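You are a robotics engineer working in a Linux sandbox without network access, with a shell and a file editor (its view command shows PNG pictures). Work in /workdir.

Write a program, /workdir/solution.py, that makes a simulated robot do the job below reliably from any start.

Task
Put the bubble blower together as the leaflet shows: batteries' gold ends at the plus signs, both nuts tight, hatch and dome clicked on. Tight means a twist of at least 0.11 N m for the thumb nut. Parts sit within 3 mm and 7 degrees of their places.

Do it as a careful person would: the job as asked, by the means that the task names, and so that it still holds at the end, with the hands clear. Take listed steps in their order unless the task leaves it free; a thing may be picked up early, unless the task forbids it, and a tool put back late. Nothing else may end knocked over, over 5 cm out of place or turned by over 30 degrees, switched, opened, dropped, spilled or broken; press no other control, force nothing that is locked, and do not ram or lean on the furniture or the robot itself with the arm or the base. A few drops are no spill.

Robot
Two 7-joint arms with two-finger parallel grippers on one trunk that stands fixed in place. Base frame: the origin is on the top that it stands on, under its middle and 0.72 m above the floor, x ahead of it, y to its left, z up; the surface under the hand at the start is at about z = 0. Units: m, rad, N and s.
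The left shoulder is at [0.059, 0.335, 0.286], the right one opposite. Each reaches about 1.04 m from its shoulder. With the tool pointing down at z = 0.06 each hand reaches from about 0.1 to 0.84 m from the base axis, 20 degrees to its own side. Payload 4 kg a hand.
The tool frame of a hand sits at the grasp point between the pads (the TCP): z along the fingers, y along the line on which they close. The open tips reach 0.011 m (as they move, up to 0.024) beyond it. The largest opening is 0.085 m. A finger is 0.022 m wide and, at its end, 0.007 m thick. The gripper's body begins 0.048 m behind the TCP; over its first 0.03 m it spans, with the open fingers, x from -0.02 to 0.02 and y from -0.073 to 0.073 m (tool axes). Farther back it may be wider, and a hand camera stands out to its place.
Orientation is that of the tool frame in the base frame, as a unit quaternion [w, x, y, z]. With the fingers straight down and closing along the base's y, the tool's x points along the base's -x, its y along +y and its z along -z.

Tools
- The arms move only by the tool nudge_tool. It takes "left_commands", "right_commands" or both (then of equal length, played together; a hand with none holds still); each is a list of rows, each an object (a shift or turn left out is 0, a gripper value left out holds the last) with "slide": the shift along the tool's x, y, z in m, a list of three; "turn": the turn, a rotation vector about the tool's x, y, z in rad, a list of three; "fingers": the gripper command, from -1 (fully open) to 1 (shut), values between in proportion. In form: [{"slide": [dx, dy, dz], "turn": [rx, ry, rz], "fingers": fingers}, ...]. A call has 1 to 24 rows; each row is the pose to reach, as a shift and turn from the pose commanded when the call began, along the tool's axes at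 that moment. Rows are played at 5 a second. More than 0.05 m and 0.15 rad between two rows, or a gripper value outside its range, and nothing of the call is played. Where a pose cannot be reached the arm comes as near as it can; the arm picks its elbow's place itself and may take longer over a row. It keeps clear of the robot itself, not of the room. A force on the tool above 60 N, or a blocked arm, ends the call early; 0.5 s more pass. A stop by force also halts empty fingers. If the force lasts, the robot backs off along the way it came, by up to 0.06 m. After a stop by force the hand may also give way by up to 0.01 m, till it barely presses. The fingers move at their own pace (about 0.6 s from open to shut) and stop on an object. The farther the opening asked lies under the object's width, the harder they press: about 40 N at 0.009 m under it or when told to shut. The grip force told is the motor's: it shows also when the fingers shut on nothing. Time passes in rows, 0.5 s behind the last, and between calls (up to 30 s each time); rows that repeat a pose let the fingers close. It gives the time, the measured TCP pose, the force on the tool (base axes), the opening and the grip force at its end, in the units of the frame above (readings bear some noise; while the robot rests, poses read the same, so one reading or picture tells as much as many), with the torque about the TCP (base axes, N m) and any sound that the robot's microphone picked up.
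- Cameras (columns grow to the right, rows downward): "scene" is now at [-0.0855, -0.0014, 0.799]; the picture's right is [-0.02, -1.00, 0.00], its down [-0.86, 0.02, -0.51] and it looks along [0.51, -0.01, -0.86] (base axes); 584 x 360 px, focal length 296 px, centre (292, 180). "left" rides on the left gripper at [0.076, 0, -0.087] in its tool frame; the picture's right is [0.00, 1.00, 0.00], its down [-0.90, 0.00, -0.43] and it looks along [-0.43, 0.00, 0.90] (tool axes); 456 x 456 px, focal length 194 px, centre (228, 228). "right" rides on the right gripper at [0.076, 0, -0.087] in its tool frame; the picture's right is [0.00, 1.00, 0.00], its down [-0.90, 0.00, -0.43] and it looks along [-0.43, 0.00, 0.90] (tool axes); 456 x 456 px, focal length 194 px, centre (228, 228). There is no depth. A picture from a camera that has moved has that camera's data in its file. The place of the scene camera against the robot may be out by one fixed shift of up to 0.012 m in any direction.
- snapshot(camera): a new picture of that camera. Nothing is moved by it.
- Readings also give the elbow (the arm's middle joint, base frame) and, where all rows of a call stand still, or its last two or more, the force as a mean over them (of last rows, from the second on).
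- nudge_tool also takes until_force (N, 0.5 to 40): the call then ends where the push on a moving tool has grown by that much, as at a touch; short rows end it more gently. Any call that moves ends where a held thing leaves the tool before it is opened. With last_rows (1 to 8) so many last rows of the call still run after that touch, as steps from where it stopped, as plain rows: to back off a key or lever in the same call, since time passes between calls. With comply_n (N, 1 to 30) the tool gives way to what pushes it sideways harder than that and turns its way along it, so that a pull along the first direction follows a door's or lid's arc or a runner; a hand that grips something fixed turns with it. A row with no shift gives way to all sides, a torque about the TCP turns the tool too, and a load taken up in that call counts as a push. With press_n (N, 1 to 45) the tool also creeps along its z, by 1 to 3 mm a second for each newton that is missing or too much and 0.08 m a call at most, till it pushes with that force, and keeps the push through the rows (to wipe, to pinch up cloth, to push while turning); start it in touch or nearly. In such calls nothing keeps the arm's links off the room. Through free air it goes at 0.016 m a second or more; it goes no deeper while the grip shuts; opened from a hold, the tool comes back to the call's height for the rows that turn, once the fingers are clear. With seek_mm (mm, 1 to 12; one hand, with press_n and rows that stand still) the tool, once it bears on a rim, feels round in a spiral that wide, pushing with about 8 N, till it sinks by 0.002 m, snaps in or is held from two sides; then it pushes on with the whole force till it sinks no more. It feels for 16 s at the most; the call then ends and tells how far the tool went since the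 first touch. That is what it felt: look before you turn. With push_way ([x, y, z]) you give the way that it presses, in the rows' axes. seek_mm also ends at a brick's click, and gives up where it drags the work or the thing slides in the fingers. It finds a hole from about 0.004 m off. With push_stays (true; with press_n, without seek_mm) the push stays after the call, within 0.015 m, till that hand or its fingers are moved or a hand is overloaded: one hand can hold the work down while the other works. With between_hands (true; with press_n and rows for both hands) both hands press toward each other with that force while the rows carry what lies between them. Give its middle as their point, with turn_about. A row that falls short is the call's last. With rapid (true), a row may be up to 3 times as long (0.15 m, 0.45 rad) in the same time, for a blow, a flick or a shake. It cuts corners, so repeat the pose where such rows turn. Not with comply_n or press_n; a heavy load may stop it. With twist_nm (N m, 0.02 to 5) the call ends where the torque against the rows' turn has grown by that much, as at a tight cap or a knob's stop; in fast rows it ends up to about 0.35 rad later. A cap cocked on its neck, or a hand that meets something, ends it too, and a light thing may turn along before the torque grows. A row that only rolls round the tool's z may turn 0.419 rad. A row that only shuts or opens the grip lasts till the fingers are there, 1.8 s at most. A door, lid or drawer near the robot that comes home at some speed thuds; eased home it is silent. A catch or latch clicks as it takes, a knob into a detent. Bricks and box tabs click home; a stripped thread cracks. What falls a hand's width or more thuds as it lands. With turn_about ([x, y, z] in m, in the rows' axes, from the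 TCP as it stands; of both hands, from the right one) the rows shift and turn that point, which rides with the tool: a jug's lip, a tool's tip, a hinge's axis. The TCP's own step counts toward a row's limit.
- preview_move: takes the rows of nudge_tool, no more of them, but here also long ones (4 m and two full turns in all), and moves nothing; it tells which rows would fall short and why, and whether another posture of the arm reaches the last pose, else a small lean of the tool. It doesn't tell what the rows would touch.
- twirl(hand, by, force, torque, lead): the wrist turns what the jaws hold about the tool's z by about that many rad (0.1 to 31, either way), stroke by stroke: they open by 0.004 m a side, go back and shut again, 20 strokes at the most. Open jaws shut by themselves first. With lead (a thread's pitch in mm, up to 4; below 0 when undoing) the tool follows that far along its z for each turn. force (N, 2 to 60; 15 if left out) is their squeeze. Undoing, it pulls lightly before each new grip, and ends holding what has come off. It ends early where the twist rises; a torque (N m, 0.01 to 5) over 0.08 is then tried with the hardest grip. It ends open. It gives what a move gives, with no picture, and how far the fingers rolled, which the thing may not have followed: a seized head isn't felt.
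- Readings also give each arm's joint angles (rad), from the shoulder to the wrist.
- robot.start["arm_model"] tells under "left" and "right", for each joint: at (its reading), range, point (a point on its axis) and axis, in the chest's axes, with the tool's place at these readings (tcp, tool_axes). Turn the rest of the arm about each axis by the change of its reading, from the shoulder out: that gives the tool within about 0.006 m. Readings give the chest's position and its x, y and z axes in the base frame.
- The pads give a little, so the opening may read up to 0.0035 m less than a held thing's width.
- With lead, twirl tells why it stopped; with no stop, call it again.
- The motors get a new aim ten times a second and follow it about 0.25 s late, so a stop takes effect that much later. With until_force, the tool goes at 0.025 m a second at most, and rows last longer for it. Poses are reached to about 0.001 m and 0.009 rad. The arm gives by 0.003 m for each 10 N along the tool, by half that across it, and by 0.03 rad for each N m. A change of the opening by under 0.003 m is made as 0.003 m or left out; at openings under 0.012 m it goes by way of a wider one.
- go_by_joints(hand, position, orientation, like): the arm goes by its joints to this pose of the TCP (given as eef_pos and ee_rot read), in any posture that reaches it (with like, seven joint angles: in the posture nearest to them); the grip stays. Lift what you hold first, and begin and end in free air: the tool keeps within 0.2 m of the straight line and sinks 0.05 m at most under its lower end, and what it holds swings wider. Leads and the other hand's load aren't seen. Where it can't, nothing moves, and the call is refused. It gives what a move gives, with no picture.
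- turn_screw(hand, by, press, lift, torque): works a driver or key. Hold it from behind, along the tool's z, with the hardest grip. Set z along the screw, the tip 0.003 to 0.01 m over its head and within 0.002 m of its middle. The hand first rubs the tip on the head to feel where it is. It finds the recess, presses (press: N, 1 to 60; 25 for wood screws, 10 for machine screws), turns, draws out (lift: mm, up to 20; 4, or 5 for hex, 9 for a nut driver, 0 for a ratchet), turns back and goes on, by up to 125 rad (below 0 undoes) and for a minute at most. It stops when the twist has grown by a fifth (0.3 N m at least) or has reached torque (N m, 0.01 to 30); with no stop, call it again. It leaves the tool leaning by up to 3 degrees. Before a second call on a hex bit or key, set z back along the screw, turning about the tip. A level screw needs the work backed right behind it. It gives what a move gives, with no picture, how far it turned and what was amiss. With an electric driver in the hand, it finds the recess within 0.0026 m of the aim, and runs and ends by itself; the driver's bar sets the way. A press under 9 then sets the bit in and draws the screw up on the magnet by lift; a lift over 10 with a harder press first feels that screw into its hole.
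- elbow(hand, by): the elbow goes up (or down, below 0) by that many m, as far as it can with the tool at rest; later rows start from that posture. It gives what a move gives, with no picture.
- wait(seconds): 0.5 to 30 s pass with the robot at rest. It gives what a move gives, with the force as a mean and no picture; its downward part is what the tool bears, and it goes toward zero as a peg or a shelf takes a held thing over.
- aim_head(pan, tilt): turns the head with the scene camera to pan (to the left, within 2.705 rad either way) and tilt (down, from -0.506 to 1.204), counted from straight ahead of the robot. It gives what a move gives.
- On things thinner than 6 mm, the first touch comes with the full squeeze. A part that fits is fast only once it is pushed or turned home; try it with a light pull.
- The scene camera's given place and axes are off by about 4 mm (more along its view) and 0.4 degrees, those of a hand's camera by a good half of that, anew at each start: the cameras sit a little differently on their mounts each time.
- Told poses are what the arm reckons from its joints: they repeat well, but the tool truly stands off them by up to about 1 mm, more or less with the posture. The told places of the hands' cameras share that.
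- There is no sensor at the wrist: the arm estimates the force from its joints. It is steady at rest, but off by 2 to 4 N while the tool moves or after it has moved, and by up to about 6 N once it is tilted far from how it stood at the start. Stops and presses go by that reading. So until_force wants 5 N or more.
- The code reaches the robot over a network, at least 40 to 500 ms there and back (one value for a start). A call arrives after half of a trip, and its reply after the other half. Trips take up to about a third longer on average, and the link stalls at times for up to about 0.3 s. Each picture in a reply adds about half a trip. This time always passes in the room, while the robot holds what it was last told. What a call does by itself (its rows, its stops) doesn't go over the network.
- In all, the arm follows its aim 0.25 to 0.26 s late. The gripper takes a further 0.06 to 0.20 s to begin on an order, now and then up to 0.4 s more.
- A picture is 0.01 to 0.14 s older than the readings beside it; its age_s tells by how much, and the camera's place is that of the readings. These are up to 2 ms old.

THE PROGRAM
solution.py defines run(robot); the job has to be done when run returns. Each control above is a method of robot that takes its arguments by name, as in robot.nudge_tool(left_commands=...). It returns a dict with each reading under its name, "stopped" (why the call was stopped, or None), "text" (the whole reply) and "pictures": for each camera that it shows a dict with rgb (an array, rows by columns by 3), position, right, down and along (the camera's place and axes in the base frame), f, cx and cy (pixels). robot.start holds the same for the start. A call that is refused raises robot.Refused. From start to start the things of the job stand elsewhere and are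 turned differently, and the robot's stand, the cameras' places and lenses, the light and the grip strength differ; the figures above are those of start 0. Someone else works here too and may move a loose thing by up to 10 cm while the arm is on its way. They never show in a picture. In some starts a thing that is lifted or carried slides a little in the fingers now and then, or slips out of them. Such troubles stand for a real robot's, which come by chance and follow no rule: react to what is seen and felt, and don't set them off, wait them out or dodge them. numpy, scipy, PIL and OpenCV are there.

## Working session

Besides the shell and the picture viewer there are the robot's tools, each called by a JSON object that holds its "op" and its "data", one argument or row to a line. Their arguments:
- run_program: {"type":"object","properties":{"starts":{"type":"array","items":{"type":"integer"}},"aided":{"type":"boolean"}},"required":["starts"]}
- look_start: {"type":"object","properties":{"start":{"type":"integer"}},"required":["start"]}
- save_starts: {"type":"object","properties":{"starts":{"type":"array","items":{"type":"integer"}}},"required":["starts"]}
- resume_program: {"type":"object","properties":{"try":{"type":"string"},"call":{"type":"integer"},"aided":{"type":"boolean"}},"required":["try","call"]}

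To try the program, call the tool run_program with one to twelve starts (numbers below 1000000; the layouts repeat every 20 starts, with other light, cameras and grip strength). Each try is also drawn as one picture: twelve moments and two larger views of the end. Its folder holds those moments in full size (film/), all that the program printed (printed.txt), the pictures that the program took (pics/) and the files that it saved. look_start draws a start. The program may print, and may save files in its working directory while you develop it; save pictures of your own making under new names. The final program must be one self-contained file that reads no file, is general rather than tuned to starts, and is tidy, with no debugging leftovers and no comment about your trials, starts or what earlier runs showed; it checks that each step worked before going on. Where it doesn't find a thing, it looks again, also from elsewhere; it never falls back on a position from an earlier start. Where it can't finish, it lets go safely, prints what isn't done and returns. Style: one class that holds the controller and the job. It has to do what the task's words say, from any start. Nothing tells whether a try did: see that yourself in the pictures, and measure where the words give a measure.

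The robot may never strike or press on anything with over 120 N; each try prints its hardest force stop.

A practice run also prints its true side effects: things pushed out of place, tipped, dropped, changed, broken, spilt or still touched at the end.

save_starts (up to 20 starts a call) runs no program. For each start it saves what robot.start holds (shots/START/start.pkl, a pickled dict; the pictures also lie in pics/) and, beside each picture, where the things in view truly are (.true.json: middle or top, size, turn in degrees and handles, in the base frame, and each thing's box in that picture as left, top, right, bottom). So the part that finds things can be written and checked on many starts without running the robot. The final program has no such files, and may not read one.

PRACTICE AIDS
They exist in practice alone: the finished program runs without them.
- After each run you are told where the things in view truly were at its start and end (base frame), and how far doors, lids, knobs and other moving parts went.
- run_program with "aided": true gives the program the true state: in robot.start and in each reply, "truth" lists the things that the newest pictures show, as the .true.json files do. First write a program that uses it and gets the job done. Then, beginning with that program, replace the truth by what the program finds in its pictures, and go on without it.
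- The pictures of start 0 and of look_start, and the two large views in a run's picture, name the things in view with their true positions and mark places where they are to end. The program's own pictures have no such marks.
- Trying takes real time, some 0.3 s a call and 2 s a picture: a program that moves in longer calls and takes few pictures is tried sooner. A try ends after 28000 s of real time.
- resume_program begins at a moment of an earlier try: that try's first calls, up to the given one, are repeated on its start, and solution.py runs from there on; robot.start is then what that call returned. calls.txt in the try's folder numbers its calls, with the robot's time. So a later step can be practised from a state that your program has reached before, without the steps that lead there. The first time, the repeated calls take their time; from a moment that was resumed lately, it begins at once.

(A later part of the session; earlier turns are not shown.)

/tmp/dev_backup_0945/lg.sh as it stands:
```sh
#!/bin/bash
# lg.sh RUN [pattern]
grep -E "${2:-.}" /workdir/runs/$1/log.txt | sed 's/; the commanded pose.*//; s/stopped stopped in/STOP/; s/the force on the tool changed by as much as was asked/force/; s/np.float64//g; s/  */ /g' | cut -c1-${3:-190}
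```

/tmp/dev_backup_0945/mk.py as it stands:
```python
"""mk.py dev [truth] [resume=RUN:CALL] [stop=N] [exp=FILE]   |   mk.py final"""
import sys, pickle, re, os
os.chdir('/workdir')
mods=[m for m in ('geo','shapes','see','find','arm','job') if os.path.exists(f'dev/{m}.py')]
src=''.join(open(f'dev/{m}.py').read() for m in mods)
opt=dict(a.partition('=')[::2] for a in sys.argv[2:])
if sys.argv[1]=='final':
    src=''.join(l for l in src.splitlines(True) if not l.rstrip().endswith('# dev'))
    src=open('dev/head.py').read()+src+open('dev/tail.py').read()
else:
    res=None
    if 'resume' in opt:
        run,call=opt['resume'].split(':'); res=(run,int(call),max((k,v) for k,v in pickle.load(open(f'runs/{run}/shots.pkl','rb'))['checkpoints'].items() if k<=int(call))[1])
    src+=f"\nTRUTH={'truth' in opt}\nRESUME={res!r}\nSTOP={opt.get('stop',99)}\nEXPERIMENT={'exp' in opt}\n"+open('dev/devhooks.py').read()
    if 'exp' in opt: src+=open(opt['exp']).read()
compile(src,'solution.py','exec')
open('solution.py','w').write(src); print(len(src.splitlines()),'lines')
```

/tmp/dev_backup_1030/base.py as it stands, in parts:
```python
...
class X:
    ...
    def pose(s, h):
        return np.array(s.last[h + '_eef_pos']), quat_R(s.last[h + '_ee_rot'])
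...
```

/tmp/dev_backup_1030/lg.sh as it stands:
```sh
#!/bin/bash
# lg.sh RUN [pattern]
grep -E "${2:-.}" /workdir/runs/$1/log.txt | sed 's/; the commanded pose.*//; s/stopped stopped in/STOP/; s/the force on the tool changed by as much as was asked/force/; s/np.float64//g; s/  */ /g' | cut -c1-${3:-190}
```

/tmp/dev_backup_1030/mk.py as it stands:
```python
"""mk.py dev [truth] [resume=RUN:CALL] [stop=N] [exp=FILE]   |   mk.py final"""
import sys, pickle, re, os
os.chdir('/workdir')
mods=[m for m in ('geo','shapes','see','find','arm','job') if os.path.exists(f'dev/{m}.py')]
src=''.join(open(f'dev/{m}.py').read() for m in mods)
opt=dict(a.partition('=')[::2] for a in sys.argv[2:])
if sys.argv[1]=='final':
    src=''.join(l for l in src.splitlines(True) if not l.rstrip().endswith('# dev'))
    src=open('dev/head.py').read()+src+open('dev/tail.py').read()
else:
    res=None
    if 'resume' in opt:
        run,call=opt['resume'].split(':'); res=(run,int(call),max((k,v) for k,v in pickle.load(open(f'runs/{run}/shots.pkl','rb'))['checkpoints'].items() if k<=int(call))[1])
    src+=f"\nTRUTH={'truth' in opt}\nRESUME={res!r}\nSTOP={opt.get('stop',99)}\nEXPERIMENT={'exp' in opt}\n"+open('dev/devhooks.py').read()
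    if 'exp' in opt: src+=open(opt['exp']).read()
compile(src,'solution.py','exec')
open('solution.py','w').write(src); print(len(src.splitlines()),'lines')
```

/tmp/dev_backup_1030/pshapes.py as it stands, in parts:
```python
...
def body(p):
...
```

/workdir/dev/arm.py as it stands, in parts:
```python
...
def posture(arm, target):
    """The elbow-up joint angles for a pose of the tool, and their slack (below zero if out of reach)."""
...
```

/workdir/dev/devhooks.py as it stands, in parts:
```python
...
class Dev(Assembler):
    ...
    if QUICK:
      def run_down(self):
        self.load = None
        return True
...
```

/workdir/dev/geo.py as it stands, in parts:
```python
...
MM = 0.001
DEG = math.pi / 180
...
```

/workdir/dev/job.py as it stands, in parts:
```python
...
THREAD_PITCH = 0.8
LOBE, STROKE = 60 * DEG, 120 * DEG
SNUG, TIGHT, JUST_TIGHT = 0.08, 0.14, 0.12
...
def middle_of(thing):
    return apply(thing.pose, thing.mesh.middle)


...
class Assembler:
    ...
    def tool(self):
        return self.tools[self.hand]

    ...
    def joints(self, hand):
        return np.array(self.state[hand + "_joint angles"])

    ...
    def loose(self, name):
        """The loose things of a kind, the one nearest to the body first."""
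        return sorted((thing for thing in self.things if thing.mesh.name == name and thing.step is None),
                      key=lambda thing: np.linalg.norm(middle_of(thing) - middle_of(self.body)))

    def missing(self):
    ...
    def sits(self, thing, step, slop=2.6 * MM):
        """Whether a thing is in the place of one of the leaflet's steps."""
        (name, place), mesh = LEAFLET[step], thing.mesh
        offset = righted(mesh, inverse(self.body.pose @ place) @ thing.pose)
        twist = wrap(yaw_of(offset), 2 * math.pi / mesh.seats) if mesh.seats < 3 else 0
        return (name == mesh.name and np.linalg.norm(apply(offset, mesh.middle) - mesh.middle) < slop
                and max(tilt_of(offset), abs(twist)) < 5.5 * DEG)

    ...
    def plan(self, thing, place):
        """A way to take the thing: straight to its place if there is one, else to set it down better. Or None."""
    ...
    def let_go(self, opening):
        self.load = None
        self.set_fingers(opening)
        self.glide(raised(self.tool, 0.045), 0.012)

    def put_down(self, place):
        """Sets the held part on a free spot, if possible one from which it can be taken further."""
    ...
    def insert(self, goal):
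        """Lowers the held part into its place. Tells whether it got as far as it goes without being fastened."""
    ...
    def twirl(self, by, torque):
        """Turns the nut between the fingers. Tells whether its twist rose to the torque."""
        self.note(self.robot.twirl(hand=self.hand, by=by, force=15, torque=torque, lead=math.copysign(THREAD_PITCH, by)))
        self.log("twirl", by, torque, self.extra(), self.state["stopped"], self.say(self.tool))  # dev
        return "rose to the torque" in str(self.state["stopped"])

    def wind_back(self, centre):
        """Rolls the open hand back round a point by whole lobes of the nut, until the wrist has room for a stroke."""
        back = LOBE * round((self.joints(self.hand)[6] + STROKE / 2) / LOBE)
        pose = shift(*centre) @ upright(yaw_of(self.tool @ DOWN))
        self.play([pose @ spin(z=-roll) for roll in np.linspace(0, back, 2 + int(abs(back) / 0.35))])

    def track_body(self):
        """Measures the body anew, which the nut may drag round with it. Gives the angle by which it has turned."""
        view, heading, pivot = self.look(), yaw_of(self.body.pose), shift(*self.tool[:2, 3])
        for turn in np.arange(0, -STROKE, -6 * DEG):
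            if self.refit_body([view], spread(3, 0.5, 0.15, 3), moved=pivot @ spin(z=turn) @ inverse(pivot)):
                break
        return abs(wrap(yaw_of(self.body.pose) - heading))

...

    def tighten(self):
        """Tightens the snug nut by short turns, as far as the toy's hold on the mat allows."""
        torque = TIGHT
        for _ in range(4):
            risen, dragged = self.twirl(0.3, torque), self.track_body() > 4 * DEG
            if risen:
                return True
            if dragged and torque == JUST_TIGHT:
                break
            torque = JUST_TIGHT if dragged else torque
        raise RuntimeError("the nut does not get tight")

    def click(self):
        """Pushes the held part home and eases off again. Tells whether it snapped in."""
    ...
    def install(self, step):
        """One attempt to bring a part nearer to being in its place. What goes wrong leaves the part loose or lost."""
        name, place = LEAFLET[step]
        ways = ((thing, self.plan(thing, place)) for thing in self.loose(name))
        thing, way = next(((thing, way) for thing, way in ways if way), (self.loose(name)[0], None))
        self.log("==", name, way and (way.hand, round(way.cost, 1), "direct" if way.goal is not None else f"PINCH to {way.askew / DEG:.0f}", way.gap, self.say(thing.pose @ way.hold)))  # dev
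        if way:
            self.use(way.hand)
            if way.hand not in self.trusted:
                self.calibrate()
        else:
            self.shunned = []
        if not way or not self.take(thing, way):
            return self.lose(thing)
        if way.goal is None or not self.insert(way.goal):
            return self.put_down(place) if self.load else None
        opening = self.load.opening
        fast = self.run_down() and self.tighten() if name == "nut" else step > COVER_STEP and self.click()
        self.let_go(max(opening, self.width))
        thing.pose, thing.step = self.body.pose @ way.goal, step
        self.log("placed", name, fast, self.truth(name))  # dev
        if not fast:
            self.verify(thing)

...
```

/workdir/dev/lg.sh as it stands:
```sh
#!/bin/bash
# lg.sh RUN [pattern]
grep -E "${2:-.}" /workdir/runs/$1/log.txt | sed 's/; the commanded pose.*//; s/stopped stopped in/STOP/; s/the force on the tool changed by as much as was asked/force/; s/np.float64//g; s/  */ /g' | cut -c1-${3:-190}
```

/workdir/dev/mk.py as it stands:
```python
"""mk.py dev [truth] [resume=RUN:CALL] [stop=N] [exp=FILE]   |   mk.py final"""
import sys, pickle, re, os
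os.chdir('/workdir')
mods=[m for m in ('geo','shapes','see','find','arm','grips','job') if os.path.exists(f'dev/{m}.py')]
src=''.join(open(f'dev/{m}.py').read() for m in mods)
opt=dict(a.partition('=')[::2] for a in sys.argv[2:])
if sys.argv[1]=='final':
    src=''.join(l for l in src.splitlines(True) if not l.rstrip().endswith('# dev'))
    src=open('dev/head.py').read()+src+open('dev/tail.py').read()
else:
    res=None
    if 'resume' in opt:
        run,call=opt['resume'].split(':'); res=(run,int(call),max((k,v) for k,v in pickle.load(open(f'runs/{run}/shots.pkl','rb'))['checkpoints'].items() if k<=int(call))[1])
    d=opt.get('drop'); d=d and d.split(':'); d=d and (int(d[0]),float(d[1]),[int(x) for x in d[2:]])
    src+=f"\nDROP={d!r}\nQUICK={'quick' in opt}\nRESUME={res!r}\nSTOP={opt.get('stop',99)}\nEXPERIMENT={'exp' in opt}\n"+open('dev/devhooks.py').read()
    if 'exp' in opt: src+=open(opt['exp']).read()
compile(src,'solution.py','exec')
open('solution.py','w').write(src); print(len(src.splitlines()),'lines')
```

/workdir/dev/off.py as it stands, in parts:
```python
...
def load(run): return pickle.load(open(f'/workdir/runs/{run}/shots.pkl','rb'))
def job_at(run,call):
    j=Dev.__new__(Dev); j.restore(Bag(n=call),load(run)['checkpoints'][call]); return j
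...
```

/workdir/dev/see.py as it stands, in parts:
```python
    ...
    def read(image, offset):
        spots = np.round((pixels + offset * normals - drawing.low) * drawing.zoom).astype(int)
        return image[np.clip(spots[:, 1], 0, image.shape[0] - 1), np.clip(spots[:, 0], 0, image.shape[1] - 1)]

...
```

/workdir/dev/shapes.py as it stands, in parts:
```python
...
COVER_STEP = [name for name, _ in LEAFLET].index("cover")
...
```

View /workdir/runs/035_start308/film.png

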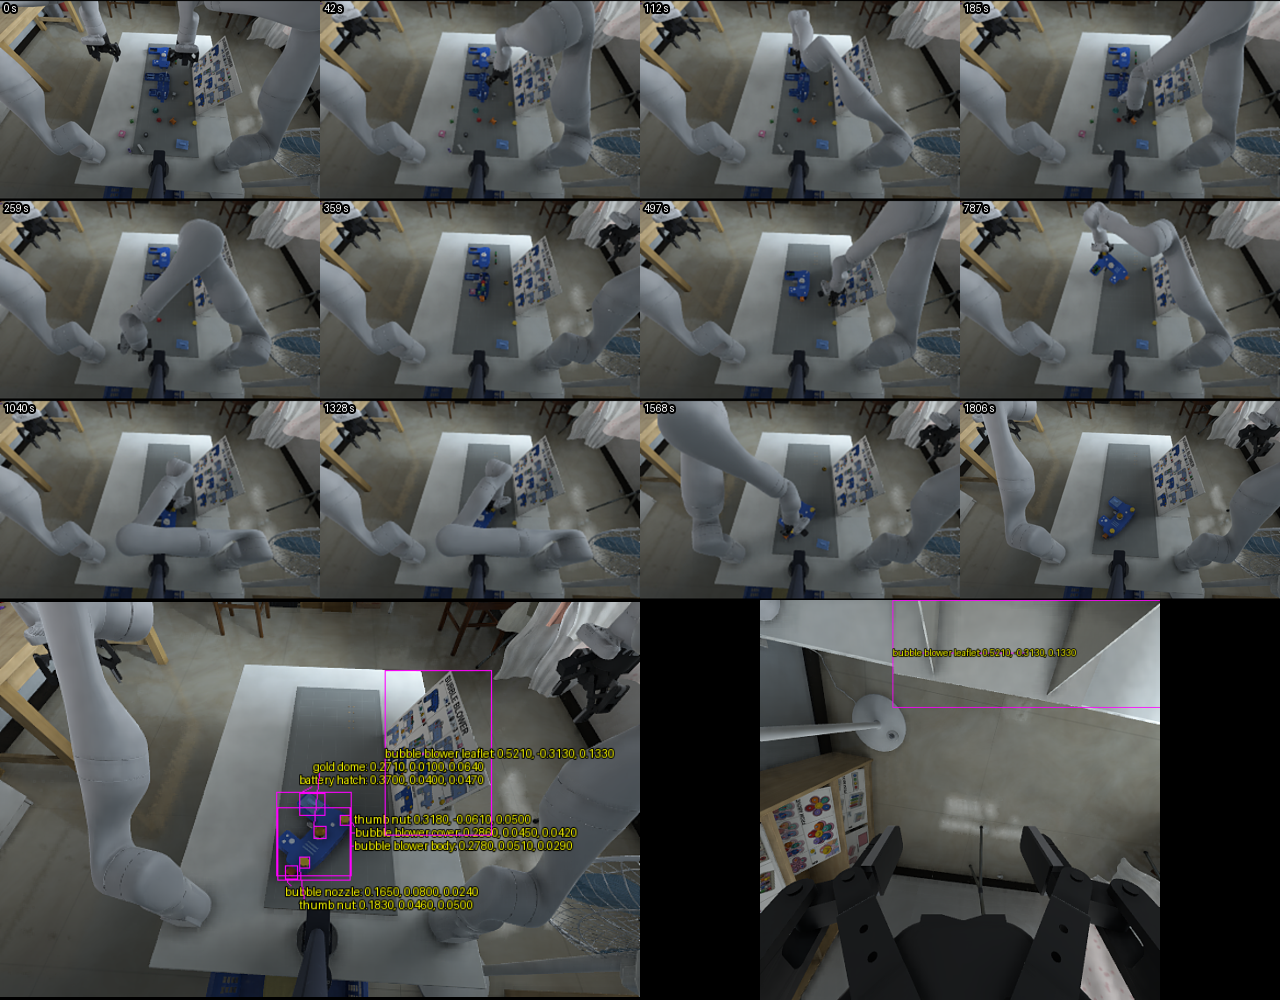

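```bash
cd /workdir; awk '{print $1, $2, $4}' runs/035_start308/calls.txt | grep -v -E "nudge_tool|snapshot" | tr '\n' ';'; echo; ls runs/035_start308/pics | wc -l; ls runs/035_start308/pics | tail -5; head -3 runs/035_start308/calls.txt
```

```text
1 2.5 elbow;3 5.5 elbow;22 24.9 elbow;31 43.9 elbow;34 78.3 elbow;51 103.8 elbow;55 115.3 elbow;81 150.8 elbow;97 177.5 elbow;159 262.4 elbow;171 281.1 elbow;227 359.0 elbow;255 406.2 elbow;258 416.2 elbow;319 517.0 twirl;322 527.3 twirl;325 543.6 twirl;328 569.1 twirl;331 595.8 twirl;334 624.4 twirl;337 653.4 twirl;340 679.9 twirl;343 747.1 twirl;429 871.2 elbow;439 891.1 elbow;444 899.6 elbow;454 917.3 elbow;461 942.4 twirl;464 960.3 twirl;467 987.0 twirl;470 1012.9 twirl;473 1039.6 twirl;476 1065.8 twirl;479 1091.9 twirl;482 1117.8 twirl;485 1144.1 twirl;488 1170.3 twirl;491 1196.6 twirl;494 1222.6 twirl;497 1249.4 twirl;500 1275.0 twirl;503 1301.9 twirl;506 1328.5 twirl;509 1354.1 twirl;512 1380.0 twirl;515 1406.3 twirl;518 1419.6 twirl;522 1426.3 elbow;525 1439.9 elbow;533 1453.6 elbow;540 1478.2 twirl;543 1489.9 twirl;546 1500.9 twirl;549 1511.8 twirl;552 1523.0 twirl;555 1534.1 twirl;558 1545.4 twirl;561 1556.6 twirl;564 1567.8 twirl;567 1578.9 twirl;570 1589.7 twirl;573 1600.7 twirl;576 1611.7 twirl;579 1623.1 twirl;582 1634.2 twirl;585 1645.2 twirl;588 1655.9 twirl;591 1675.0 twirl;594 1688.7 twirl;598 1694.3 elbow;612 1717.3 elbow;631 1753.9 elbow;
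474
701_left.png
708_left.json
708_left.png
717_left.json
717_left.png
1 2.5 s elbow
2 4.5 s nudge_tool
3 5.5 s elbow
```

```bash
cd /workdir; ls -la --time-style=full-iso runs/035_start308/solution.py runs/035_start308/film.png runs/035_start301/film.png dev/final_v1.py| cut -c30-; sed -n 312,362p runs/035_start308/calls.txt | tr '\n' ';'; ls runs/035_start308/pics | grep png | tr '\n' ' ' | cut -c1200-2600; ls runs/035_start308/film; cat runs/035_start308/pics/$(ls runs/035_start308/pics | grep json | sed -n 120p)
```

```text
379 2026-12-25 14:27:08.265305622 +0000 dev/final_v1.py
523 1970-01-01 00:00:00.000000000 +0000 runs/035_start301/film.png
569 1970-01-01 00:00:00.000000000 +0000 runs/035_start308/film.png
379 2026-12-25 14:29:18.850769374 +0000 runs/035_start308/solution.py
312 500.6 s snapshot;313 501.9 s nudge_tool;314 505.0 s nudge_tool;315 505.2 s snapshot;316 506.7 s nudge_tool;317 506.9 s snapshot;318 509.1 s nudge_tool;319 517.0 s twirl;320 518.6 s nudge_tool;321 518.8 s snapshot;322 527.3 s twirl;323 528.4 s nudge_tool;324 528.6 s snapshot;325 543.6 s twirl;326 547.0 s nudge_tool;327 547.2 s snapshot;328 569.1 s twirl;329 571.3 s nudge_tool;330 571.5 s snapshot;331 595.8 s twirl;332 599.1 s nudge_tool;333 599.3 s snapshot;334 624.4 s twirl;335 626.5 s nudge_tool;336 626.7 s snapshot;337 653.4 s twirl;338 655.3 s nudge_tool;339 655.5 s snapshot;340 679.9 s twirl;341 681.8 s nudge_tool;342 682.0 s snapshot;343 747.1 s twirl;344 748.1 s nudge_tool;345 749.6 s nudge_tool;346 749.8 s snapshot;347 751.6 s nudge_tool;348 751.8 s snapshot;349 754.5 s nudge_tool;350 754.7 s snapshot;351 756.2 s nudge_tool;352 757.8 s nudge_tool;353 758.0 s snapshot;354 759.4 s nudge_tool;355 759.6 s snapshot;356 760.9 s nudge_tool;357 762.3 s nudge_tool;358 762.5 s snapshot;359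 765.8 s nudge_tool;360 766.0 s snapshot;361 768.1 s nudge_tool;362 768.3 s snapshot;png 254_right.png 256_right.png 261_left.png 263_left.png 265_left.png 267_left.png 270_left.png 273_left.png 275_left.png 279_left.png 281_left.png 286_left.png 288_left.png 296_right.png 299_right.png 301_right.png 305_right.png 307_right.png 311_right.png 314_right.png 316_right.png 318_right.png 320_right.png 322_right.png 324_right.png 328_right.png 330_right.png 333_right.png 335_right.png 339_right.png 341_right.png 344_right.png 348_right.png 350_right.png 353_right.png 355_right.png 359_right.png 363_right.png 366_right.png 370_right.png 374_right.png 377_right.png 381_right.png 384_right.png 389_right.png 391_right.png 393_right.png 396_right.png 398_right.png 401_right.png 403_right.png 405_right.png 407_right.png 409_right.png 411_right.png 413_right.png 415_right.png 418_right.png 420_right.png 422_right.png 424_right.png 426_right.png 428_right.png 430_right.png 432_right.png 434_right.png 436_right.png 438_right.png 440_right.png 442_right.png 445_right.png 447_right.png 450_right.png 453_right.png 456_right.png 459_right.png 462_right.png 473_right.png 476_right.png 479_right.png 481_right.png 484_right.png 487_right.png 489_right.png 492_right.png 494_right.png 497_right.png 499_right.png 504_right.png 506_right.png 510_right.png 513_right.png 517_right.png 520_right.png 524_right.png 527_right.png 530_right.png 534_right.png 537_right.png 541_right.png 544_righ
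00_0s.png
01_42s.png
02_112s.png
03_185s.png
04_259s.png
05_359s.png
06_497s.png
07_787s.png
08_1040s.png
09_1328s.png
10_1568s.png
11_1806s.png
{"position": [0.3677, -0.104, 0.1217], "right": [0.9662, 0.2581, 0.0016], "down": [0.233, -0.8748, 0.4248], "along": [0.1111, -0.41, -0.9052], "f": 194.0, "cx": 228.0, "cy": 228.0, "age_s": 0.025}
```

```bash
cd /workdir; cat dev/util.py; cat > dev/ps.py <<'E'
"""ps.py RUN first last [step] : sheet of the program's pictures"""
import sys,glob,json,cv2,numpy as np,os
run,a,b=sys.argv[1],int(sys.argv[2]),int(sys.argv[3]); st=int(sys.argv[4]) if len(sys.argv)>4 else 1
fs=[f for f in sorted(glob.glob(f'/workdir/runs/{run}/pics/*.png')) if a<=int(os.path.basename(f).split('_')[0])<=b][::st]
ims=[]
for f in fs:
    j=json.load(open(f[:-3]+'json')); im=cv2.resize(np.clip(cv2.imread(f)*1.3,0,255).astype(np.uint8),(300,300),interpolation=cv2.INTER_AREA)
    cv2.putText(im,os.path.basename(f)[:-4]+' '+str([round(x*1000) for x in j['position']]),(3,14),0,0.45,(0,255,255),1); ims.append(im)
while len(ims)%5: ims.append(ims[0]*0)
cv2.imwrite('/tmp/ps.png',np.vstack([np.hstack(ims[k:k+5]) for k in range(0,len(ims),5)]))
E
python dev/ps.py 035_start308 339 411
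```

```text
import pickle, numpy as np, cv2
def bright(i, g=1.8):
    return (255*np.clip(i/255.*g,0,1)**0.8).astype(np.uint8)
def proj(p, X):
    d=np.asarray(X,float)-p['position']; z=d@p['along']
    return np.stack([p['cx']+p['f']*(d@p['right'])/z, p['cy']+p['f']*(d@p['down'])/z],-1)
def crop(img,c,r,size=340,interp=cv2.INTER_LANCZOS4):
    k=size/(2*r)
    M=np.array([[k,0,size/2-k*c[0]],[0,k,size/2-k*c[1]]])
    return cv2.warpAffine(img,M,(size,size),flags=interp)
def sheet(ims,cols,name):
    ims=list(ims)
    while len(ims)%cols: ims.append(np.zeros_like(ims[0]))
    cv2.imwrite(f'/workdir/pics/{name}.png',np.vstack([np.hstack(ims[i:i+cols]) for i in range(0,len(ims),cols)])[:,:,::-1])
def Rzz(a):
    c,s=np.cos(a),np.sin(a); return np.array([[c,-s,0],[s,c,0],[0,0,1.]])
def ortho(p, R, t, z, box, k, img=None):
    """box=(x0,x1,y0,y1) mm in object frame, k px/mm, z mm. Returns image, valid"""
    x0,x1,y0,y1=box
    xs=x0+(np.arange(int((x1-x0)*k))+.5)/k; ys=y1-(np.arange(int((y1-y0)*k))+.5)/k
    X=np.stack([*np.meshgrid(xs,ys),np.full((len(ys),len(xs)),z)],-1)/1000
    uv=proj(p,X@R.T+t).astype(np.float32)-0.5
    im=cv2.remap(p['rgb'] if img is None else img,uv[...,0],uv[...,1],cv2.INTER_CUBIC)
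    ok=(uv[...,0]>1)&(uv[...,0]<454)&(uv[...,1]>1)&(uv[...,1]<255)
    return im,ok,uv
def grid(im,box,k,step=10):
    x0,x1,y0,y1=box; im=im.copy(); o=im.copy()
    for x in range(int(np.ceil(x0/step))*step,int(x1)+1,step):
        u=int(round((x-x0)*k)); cv2.line(o,(u,0),(u,im.shape[0]),(255,255,0),1); cv2.putText(im,str(x),(u+1,12),0,0.38,(255,0,0),1)
    for y in range(int(np.ceil(y0/step))*step,int(y1)+1,step):
        v=int(round((y1-y)*k)); cv2.line(o,(0,v),(im.shape[1],v),(255,255,0),1); cv2.putText(im,str(y),(1,v-2),0,0.38,(255,0,0),1)
    return (0.75*im+0.25*o).astype(np.uint8)
```

View /tmp/ps.png

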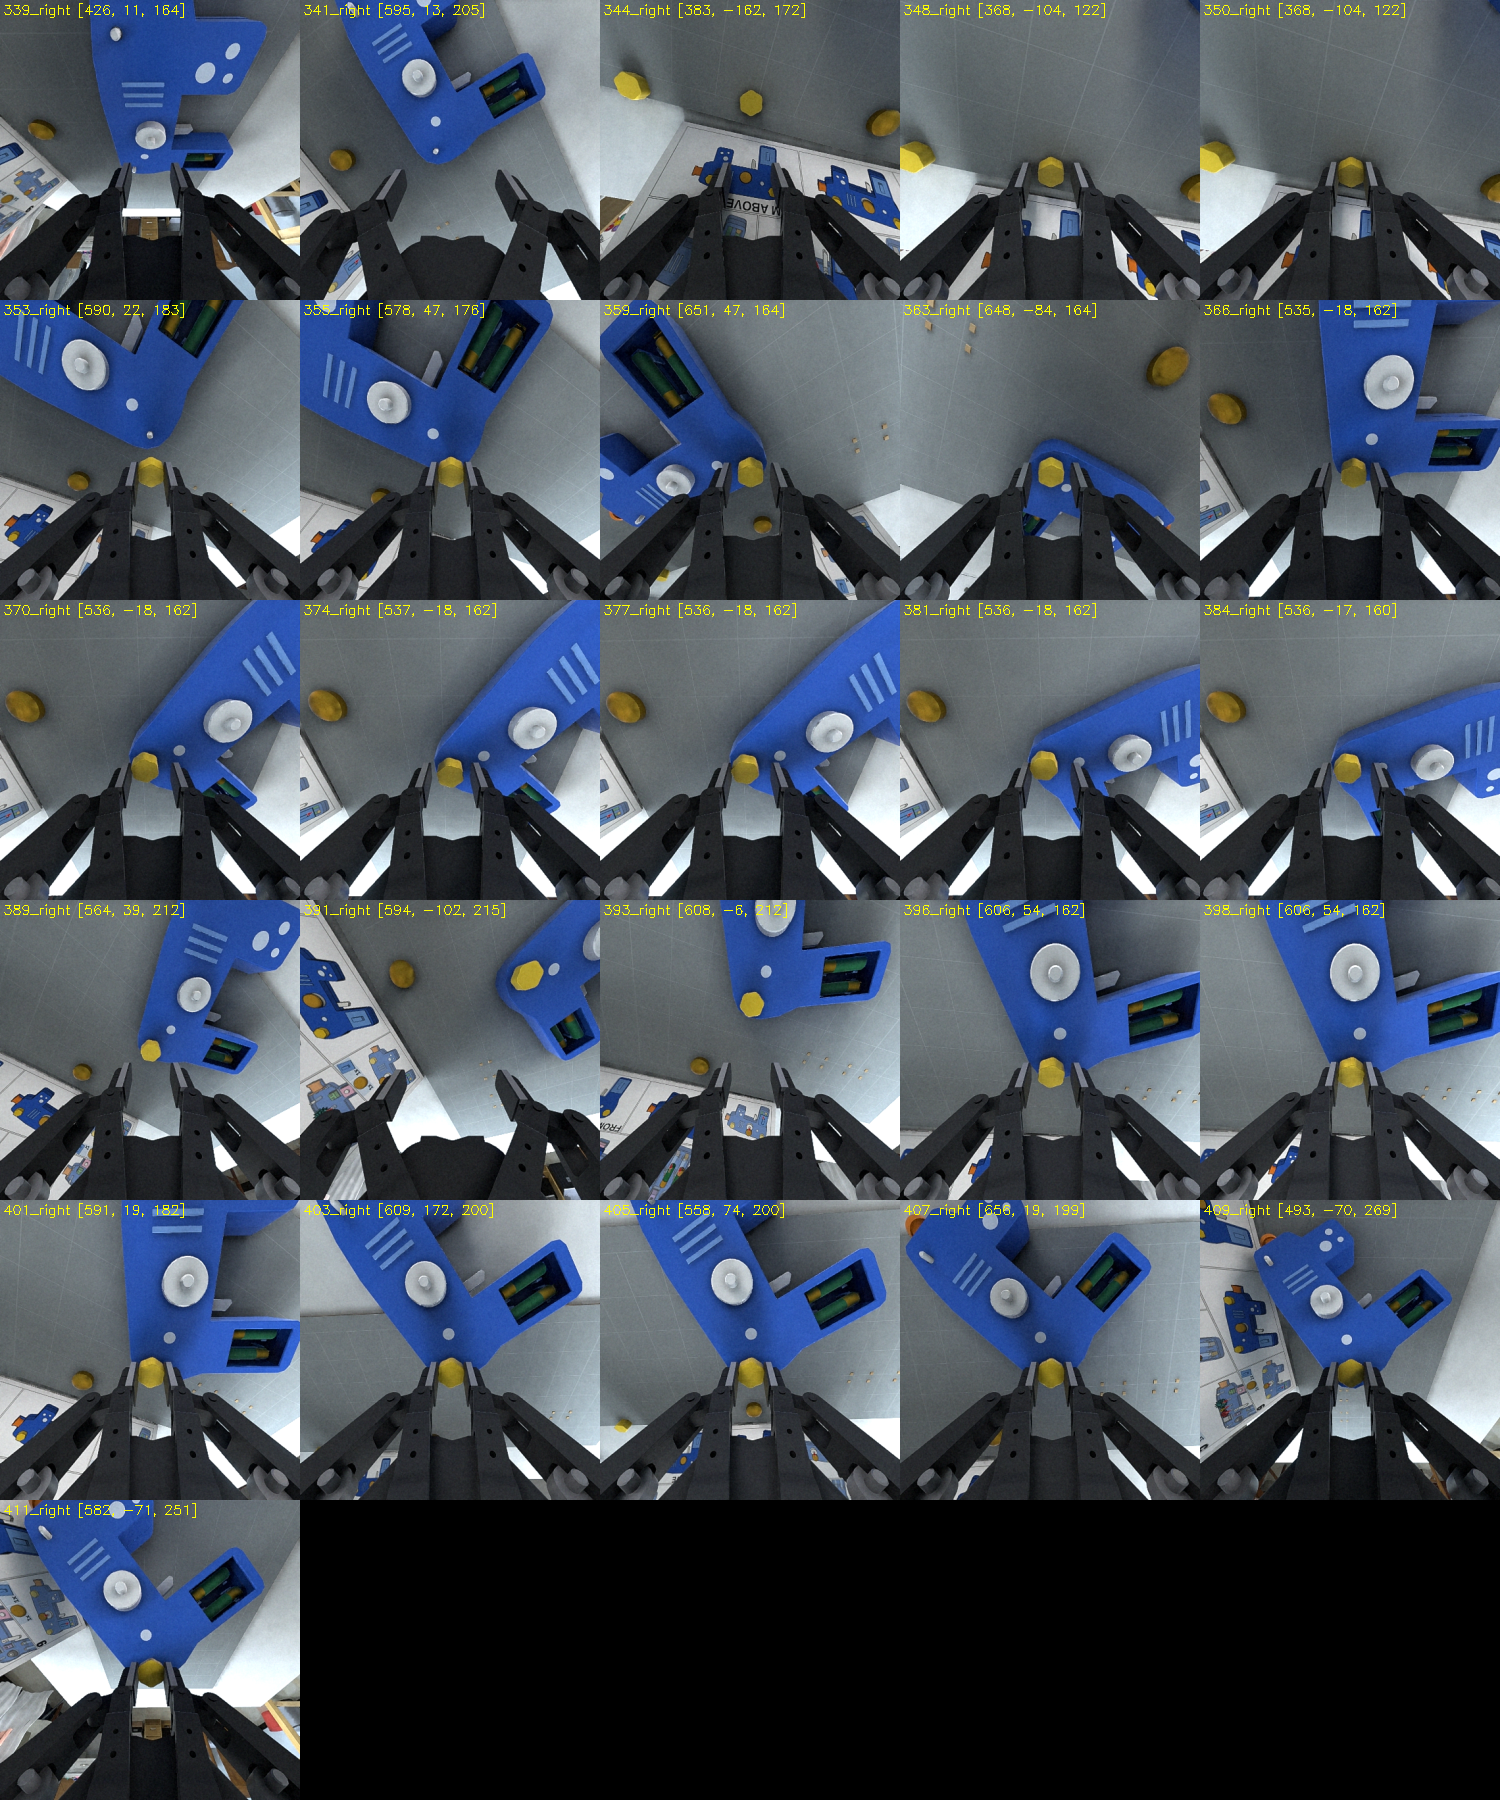

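```bash
cd /workdir; dev/lg.sh 034_start236 . 200 | awk -F'[|\\]]' '$2>=306 && $2<=336' | grep -v -E 'offset|confirm'; cat > /tmp/a.py <<'E'
exec(open('/workdir/dev/off.py').read())
D=load('034_start236'); j=job_at('034_start236',min(k for k in D['checkpoints'] if k>300))
print(j.hand, j.joints(j.hand), j.arms[j.hand].limits.T)
for s in D['shots']:
    if 318<=s['call']<=340 or 376<s['call']<420: print(s['call'], s['hand'], j.say(s['tool']), s['width'], posture(j.arms[s['hand']],s['tool'])[0].round(2))
E
python /tmp/a.py; sed -n 319,335p runs/034_start236/calls.txt | tr '\n' ';'
```

```text
[512|308] body body #117/2 [535.1 67.6 6.3] yaw 98.4 tilt 0.1 0.76 [ 0.2 -0.4 0.4] yaw -0.1 tilt 0.2
[512|308] verified cover 12 [([-11.2, -0.4, 36.0], -1, 0)]
[512|308] CHECKPOINT 13 nut cpu 117
[512|308] == nut ('right', 1.5, 'direct', 0.014, '[ 384.4 -117.1 34. ] yaw -60.8 tilt 0.0')
[514|310] look nut #118/1 [ 384.8 -117.2 6.1] yaw 119.8 tilt 0.2 0.84
[518|313] near nut #119/2 [ 384.9 -117.2 5.7] yaw 119.8 tilt 0.2 0.84
[520|315] held nut #120/1 [ 385.4 -117.1 5.7] yaw 119.4 tilt 0.1 0.83
[520|315] width 0.0264 0.0267 40.8 in hand [ 0. 0.3 -0.3] yaw 0.5 tilt 0.3
[524|318] load nut #121/1 [490.1 -70.9 66. ] yaw 98.1 tilt 0.3 0.81 0.26
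[524|318] body closed toy #121/1 [534.9 68. 6.9] yaw 98.3 tilt 0.3 0.8 [0.4 0.1 0.5] yaw -0.1 tilt 0.2
[526|320] load nut #122/1 [485. -41.7 58.5] yaw 97.8 tilt 0.5 0.82 0.09
[526|320] body closed toy #122/2 [534.9 68.1 7.2] yaw 98.1 tilt 0.4 0.78 [ 0.2 -0. 0.3] yaw -0.2 tilt 0.1
[529|321] STOP row 5 (right hand): force
[529|321] insert [0. 0.] tool [-0.52 1.06 -4.41] [0.1, 0.5, -0.2]
[537|322] twirl 2.0943951023931953 0.08 {'fingers rolled': 2.094, 'strokes': 2} None [484.3 -41.6 75.7] yaw 159.3 tilt 0.3
[538|324] body closed toy #123/1 [533.5 68.1 7.2] yaw 98.0 tilt 0.6 0.66 [ 0.2 1.4 -0. ] yaw -0.2 tilt 0.2
[547|325] twirl 2.0943951023931953 0.08 {'fingers rolled': 2.094, 'strokes': 2} None [484.7 -40.7 73.9] yaw 39.3 tilt 0.1
[551|327] body closed toy #124/1 [535.1 70.3 7.1] yaw 98.4 tilt 0.5 0.76 [ 1.9 -1.9 -0.1] yaw 0.4 tilt 0.0
[575|328] twirl 2.0943951023931953 0.08 {'fingers rolled': 2.094, 'strokes': 3} None [485. -40.5 74.2] yaw 44.6 tilt 0.5
[577|330] body closed toy #125/1 [535.7 65.8 7.1] yaw 96.3 tilt 0.5 0.76 [-4.5 0. 0.1] yaw -2.1 tilt 0.1
[601|331] twirl 2.0943951023931953 0.08 {'fingers rolled': 2.094, 'strokes': 3} None [484.1 -41.2 72.8] yaw 44.4 tilt 0.1
[603|333] body closed toy #126/1 [537.7 63.9 6.9] yaw 95.0 tilt 0.5 0.76 [-2.1 -1.8 -0.3] yaw -1.2 tilt 0.1
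[628|334] twirl 2.0943951023931953 0.08 {'fingers rolled': 2.094, 'strokes': 3} None [485.6 -42.6 73.6] yaw 44.7 tilt 0.2
[630|336] body closed toy #127/1 [539.9 63.4 6.9] yaw 94.7 tilt 0.5 0.76 [-0.7 -2.2 0.1] yaw -0.3 tilt 0.0
right [ 0.176  0.726 -0.297  1.588 -0.082  0.782  1.374] [[-3.05433 -2.19911 -3.05433  0.03491 -3.05433 -2.04204 -3.05433]
 [ 3.05433  2.19911  3.05433  2.53073  3.05433  2.04204  3.05433]]
318 right [489.7 -71.1  93.7] yaw -81.1 tilt 0.3 0.0264 [ 0.54  0.68  0.    1.62 -0.    0.84  1.19]
320 right [484.8 -41.7  86.2] yaw -81.2 tilt 0.4 0.0264 [ 0.6   0.72  0.    1.56 -0.    0.86  1.13]
324 right [485.5 -40.8  74.2] yaw 159.2 tilt 0.2 0.0391 [ 0.6   0.74  0.    1.58 -0.    0.82 -0.95]
327 right [484.2 -41.1  74.7] yaw -15.9 tilt 0.2 0.0391 [ 0.6   0.74  0.01  1.58 -0.    0.83  2.27]
330 right [485.6 -41.6  75. ] yaw -15.7 tilt 0.4 0.0401 [0.6  0.73 0.01 1.58 0.   0.82 2.27]
333 right [486.  -41.2  74.1] yaw -15.4 tilt 0.2 0.0391 [ 0.6   0.74  0.    1.57 -0.    0.83  2.28]
336 right [486.  -41.6  73.9] yaw -15.2 tilt 0.3 0.0391 [ 0.6   0.74  0.    1.59 -0.    0.82  2.29]
339 right [486.4 -41.6  74. ] yaw -15.2 tilt 0.3 0.0408 [ 0.59  0.74  0.    1.58 -0.01  0.82  2.29]
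378 right [485.4 -40.8  71. ] yaw 101.7 tilt 0.3 0.0396 [ 0.59  0.74  0.    1.58 -0.01  0.82 -1.95]
380 right [485.5 -40.6  71.2] yaw 93.4 tilt 0.2 0.0391 [ 0.59  0.74  0.    1.58 -0.01  0.82 -2.1 ]
387 left [607.6 131.5 158. ] yaw 0.9 tilt 20.0 0.0852 [0.49 0.58 0.11 1.63 0.15 0.62 2.61]
389 left [637.5  10.1 156.9] yaw 16.0 tilt 14.9 0.0852 [0.64 0.83 0.09 1.11 0.14 1.04 2.22]
391 left [415.8  40.4 140.2] yaw 155.8 tilt 4.8 0.0852 [ 0.7   0.49  0.01  1.8   0.02  0.77 -0.29]
393 left [435.4 148.1 132.2] yaw 170.8 tilt 12.2 0.0852 [ 0.55  0.38  0.06  2.08  0.11  0.49 -0.42]
395 left [ 282.8 -131.4   84.5] yaw 24.7 tilt 0.1 0.0408 [ 1.12  0.72  0.    1.58 -0.    0.84  1.59]
398 left [ 228.8 -156.6   33.7] yaw 24.9 tilt 0.4 0.0408 [1.24 0.81 0.01 1.6  0.   0.73 1.47]
400 left [ 228.8 -156.5   33.6] yaw 24.9 tilt 0.4 0.0264 [1.24 0.81 0.01 1.6  0.   0.73 1.47]
403 left [490.4 162.2  96.4] yaw 89.3 tilt 0.3 0.0264 [0.37 0.61 0.   1.75 0.   0.78 1.21]
405 left [490.8 132.   86.6] yaw 89.3 tilt 0.7 0.0264 [ 0.43  0.66 -0.    1.71 -0.    0.79  1.16]
409 left [489.4 129.9  75.7] yaw 149.9 tilt 0.3 0.0391 [ 0.43  0.67 -0.    1.73 -0.    0.75  0.1 ]
412 left [490.4 129.9  74.8] yaw -150.0 tilt 0.2 0.0391 [ 0.43  0.67 -0.    1.73 -0.    0.74 -0.95]
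415 left [490.5 130.2  75.4] yaw -150.3 tilt 0.1 0.0391 [ 0.43  0.67  0.    1.73 -0.    0.74 -0.95]
418 left [490.2 130.4  74.7] yaw -150.3 tilt 0.1 0.0391 [ 0.43  0.67 -0.    1.73 -0.    0.74 -0.95]
319 526.0 s nudge_tool;320 526.4 s snapshot;321 528.7 s nudge_tool;322 536.7 s twirl;323 538.0 s nudge_tool;324 538.3 s snapshot;325 547.0 s twirl;326 550.6 s nudge_tool;327 551.0 s snapshot;328 574.6 s twirl;329 576.7 s nudge_tool;330 577.5 s snapshot;331 601.1 s twirl;332 603.4 s nudge_tool;333 603.7 s snapshot;334 627.5 s twirl;335 630.2 s nudge_tool;
```

```bash
cd /workdir; python - <<'E'
p='dev/job.py'; s=open(p).read()
def rep(old,new):
    global s
    assert s.count(old)==1,(s.count(old),old); s=s.replace(old,new)
rep('''        back = LOBE * round((self.joints(self.hand)[6] + STROKE / 2) / LOBE)
''','''        arm = self.arms[self.hand]
        back = LOBE * round((self.joints(self.hand)[6] * np.sign(arm.axes[6] @ arm.tool[:3, 2]) + STROKE / 2) / LOBE)
''')
old=s[s.index('    def run_down(self):'):s.index('    def tighten(self):')]
rep(old,'''    def run_down(self, place):
        """Turns the held nut stroke by stroke until it is snug. Tells whether it went all the way down the thread."""
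        proud = self.load.thing.pose[2, 3] - (self.body.pose @ place)[2, 3]
        self.load, start, turns = None, self.tool[:3, 3], 0.0
        for _ in range(42):
            risen = self.twirl(STROKE, SNUG)
            turns += self.state["fingers rolled"] / (2 * math.pi)
            sunk = min(turns * THREAD_PITCH * MM, proud)
            self.wind_back(start - [0, 0, sunk])
            dragged = self.track_body() > 15 * DEG
            if (risen or dragged) and sunk > proud - 2.5 * MM:
                return True
            if risen:
                self.twirl(-2 * math.pi * (turns + 0.5), TIGHT)
                break
        return False

''')
rep('''        """The loose things of a kind, the one nearest to the body first."""
        return sorted((thing for thing in self.things if thing.mesh.name == name and thing.step is None),
                      key=lambda thing: np.linalg.norm(middle_of(thing) - middle_of(self.body)))
''','''        return [thing for thing in self.things if thing.mesh.name == name and thing.step is None]
''')
rep('''        ways = ((thing, self.plan(thing, place)) for thing in self.loose(name))
        thing, way = next(((thing, way) for thing, way in ways if way), (self.loose(name)[0], None))
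''','''        things = sorted(self.loose(name), key=lambda thing: np.linalg.norm((thing.pose - self.body.pose @ place)[:3, 3]))
        ways = ((thing, self.plan(thing, place)) for thing in things)
        thing, way = next(((thing, way) for thing, way in ways if way), (things[0], None))
''')
rep('''        if way.goal is None or not self.insert(way.goal):
            return self.put_down(place) if self.load else None
        opening = self.load.opening
        fast = self.run_down() and self.tighten() if name == "nut" else step > COVER_STEP and self.click()
        self.let_go(max(opening, self.width))
        thing.pose, thing.step = self.body.pose @ way.goal, step
''','''        on_thread = name == "nut" and self.sits(thing, step, thing.mesh.proud + 2 * MM)
        if not on_thread and (way.goal is None or not self.insert(way.goal)):
            return self.put_down(place) if self.load else None
        opening = self.load.opening
        fast = self.run_down(place) and self.tighten() if name == "nut" else step > COVER_STEP and self.click()
        self.let_go(max(opening, self.width))
        thing.pose, thing.step = self.body.pose @ (place if way.goal is None else way.goal), step
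''')
open(p,'w').write(s)
p='dev/devhooks.py'; s=open(p).read()
rep("      def run_down(self):\n","      def run_down(self, place=None):\n")
open(p,'w').write(s)
E
cat > /tmp/a.py <<'E'
exec(open('/workdir/dev/off.py').read())
D=load('034_start236'); j=job_at('034_start236',min(k for k in D['checkpoints'] if k>300))
for h,a in j.arms.items(): print(h, a.axes[6]@a.tool[:3,2])
E
python /tmp/a.py; for s in 220 225 226 232 235 236 237; do dev/lg.sh 034_start$s '== nut|insert' 120 | grep -A1 '== nut' | grep -v '^--' | cut -c1-70 | tr '\n' ' '; echo; done
```

```text
left 0.9999999999984449
right -0.9999999999989458
[566|331] == nut ('left', 1.3, 'direct', 0.014, '[ 402.3 -123. 34. ] y [583|344] insert [0. 0.] tool [-0.37 0.28 -4.1 ] [-0.1, 0.3, 0.2] [822|405] == nut ('left', 1.6, 'direct', 0.014, '[ 286.1 -118.9 34. ]  [846|419] insert [0. 0.] tool [-0.15 0.24 -5.26] [0.7, -0.1, 0.4] 
[551|369] == nut ('left', 1.4, 'direct', 0.014, '[ 391.4 -141.5 34. ]  [569|383] insert [0. 0.] tool [-0.1 -0.03 -3.67] [-1.1, 1.3, 5.6] [787|441] == nut ('left', 1.3, 'direct', 0.014, '[ 230.1 -157.2 34. ]  [802|455] insert [0. 0.] tool [ 0.58 0.11 -4.36] [0.0, 0.8, 1.1] 
[572|367] == nut ('left', 1.8, 'direct', 0.014, '[ 377. -167.2 34. ] y [590|380] insert [0. 0.] tool [ 0.08 -0.06 -4.39] [-0.1, -1.3, 2.9] [832|438] == nut ('left', 1.3, 'direct', 0.014, '[259.1 -95.5 34. ] ya [851|452] insert [0. 0.] tool [-0.4 0.95 -3.93] [-0.3, -1.5, 3.2] 
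[491|299] == nut ('left', 1.6, 'direct', 0.014, '[ 303.5 -154.2 34. ]  [513|314] insert [0. 0.] tool [-0.13 0.97 -3.94] [-1.8, 0.3, 7.3] [743|372] == nut ('left', 1.3, 'direct', 0.014, '[188.7 -96. 34. ] yaw [762|386] insert [0. 0.] tool [ 0.62 0.27 -4.18] [-1.1, 2.5, 2.4] 
[845|454] == nut ('left', 1.6, 'direct', 0.014, '[ 349.1 -119.5 34. ]  [867|467] insert [0. 0.] tool [-0.48 0.36 -4.17] [2.9, 1.8, 2.8] [1113|525] == nut ('left', 1.2, 'direct', 0.014, '[ 259.8 -134.2 34. ] [1137|539] insert [0. 0.] tool [ 0.14 0.85 -5.35] [1.1, 2.7, 2.8] 
[512|308] == nut ('right', 1.5, 'direct', 0.014, '[ 384.4 -117.1 34. ] [529|321] insert [0. 0.] tool [-0.52 1.06 -4.41] [0.1, 0.5, -0.2] [1008|382] == nut ('left', 5.7, 'direct', 0.014, '[ 225.5 -155.1 34. ] [1062|406] insert [0. 0.] tool [ 0.82 0.26 -4.11] [-0.3, 0.6, -0.8] 
[512|345] == nut ('left', 1.7, 'direct', 0.014, '[ 313.3 -154.7 34. ]  [528|358] insert [0. 0.] tool [ 0.28 -0.16 -4.5 ] [-0.2, 0.5, 4.8] [757|416] == nut ('left', 1.3, 'direct', 0.014, '[ 193.7 -144.4 34. ]  [773|430] insert [0. 0.] tool [-0.11 0.28 -4.64] [-0.8, -0.9, 1.6] 
```

```bash
cd /workdir; python - <<'E'
p='dev/job.py'; s=open(p).read()
def rep(old,new):
    global s
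    assert s.count(old)==1,(s.count(old),old); s=s.replace(old,new)
rep('''        """Tightens the snug nut by short turns, as far as the toy's hold on the mat allows."""
''','''        """Tightens the snug nut by short turns, as far as the toy's hold on the mat allows. Tells whether it is tight."""
''')
rep('''            if dragged and torque == JUST_TIGHT:
                break
            torque = JUST_TIGHT if dragged else torque
        raise RuntimeError("the nut does not get tight")
''','''            if dragged and torque == JUST_TIGHT:
                raise RuntimeError("the toy turns with the nut before it is tight")
            torque = JUST_TIGHT if dragged else torque
        return False
''')
open(p,'w').write(s)
E
python dev/mk.py dev quick drop=1:0.4
```

```text
2167 lines
```

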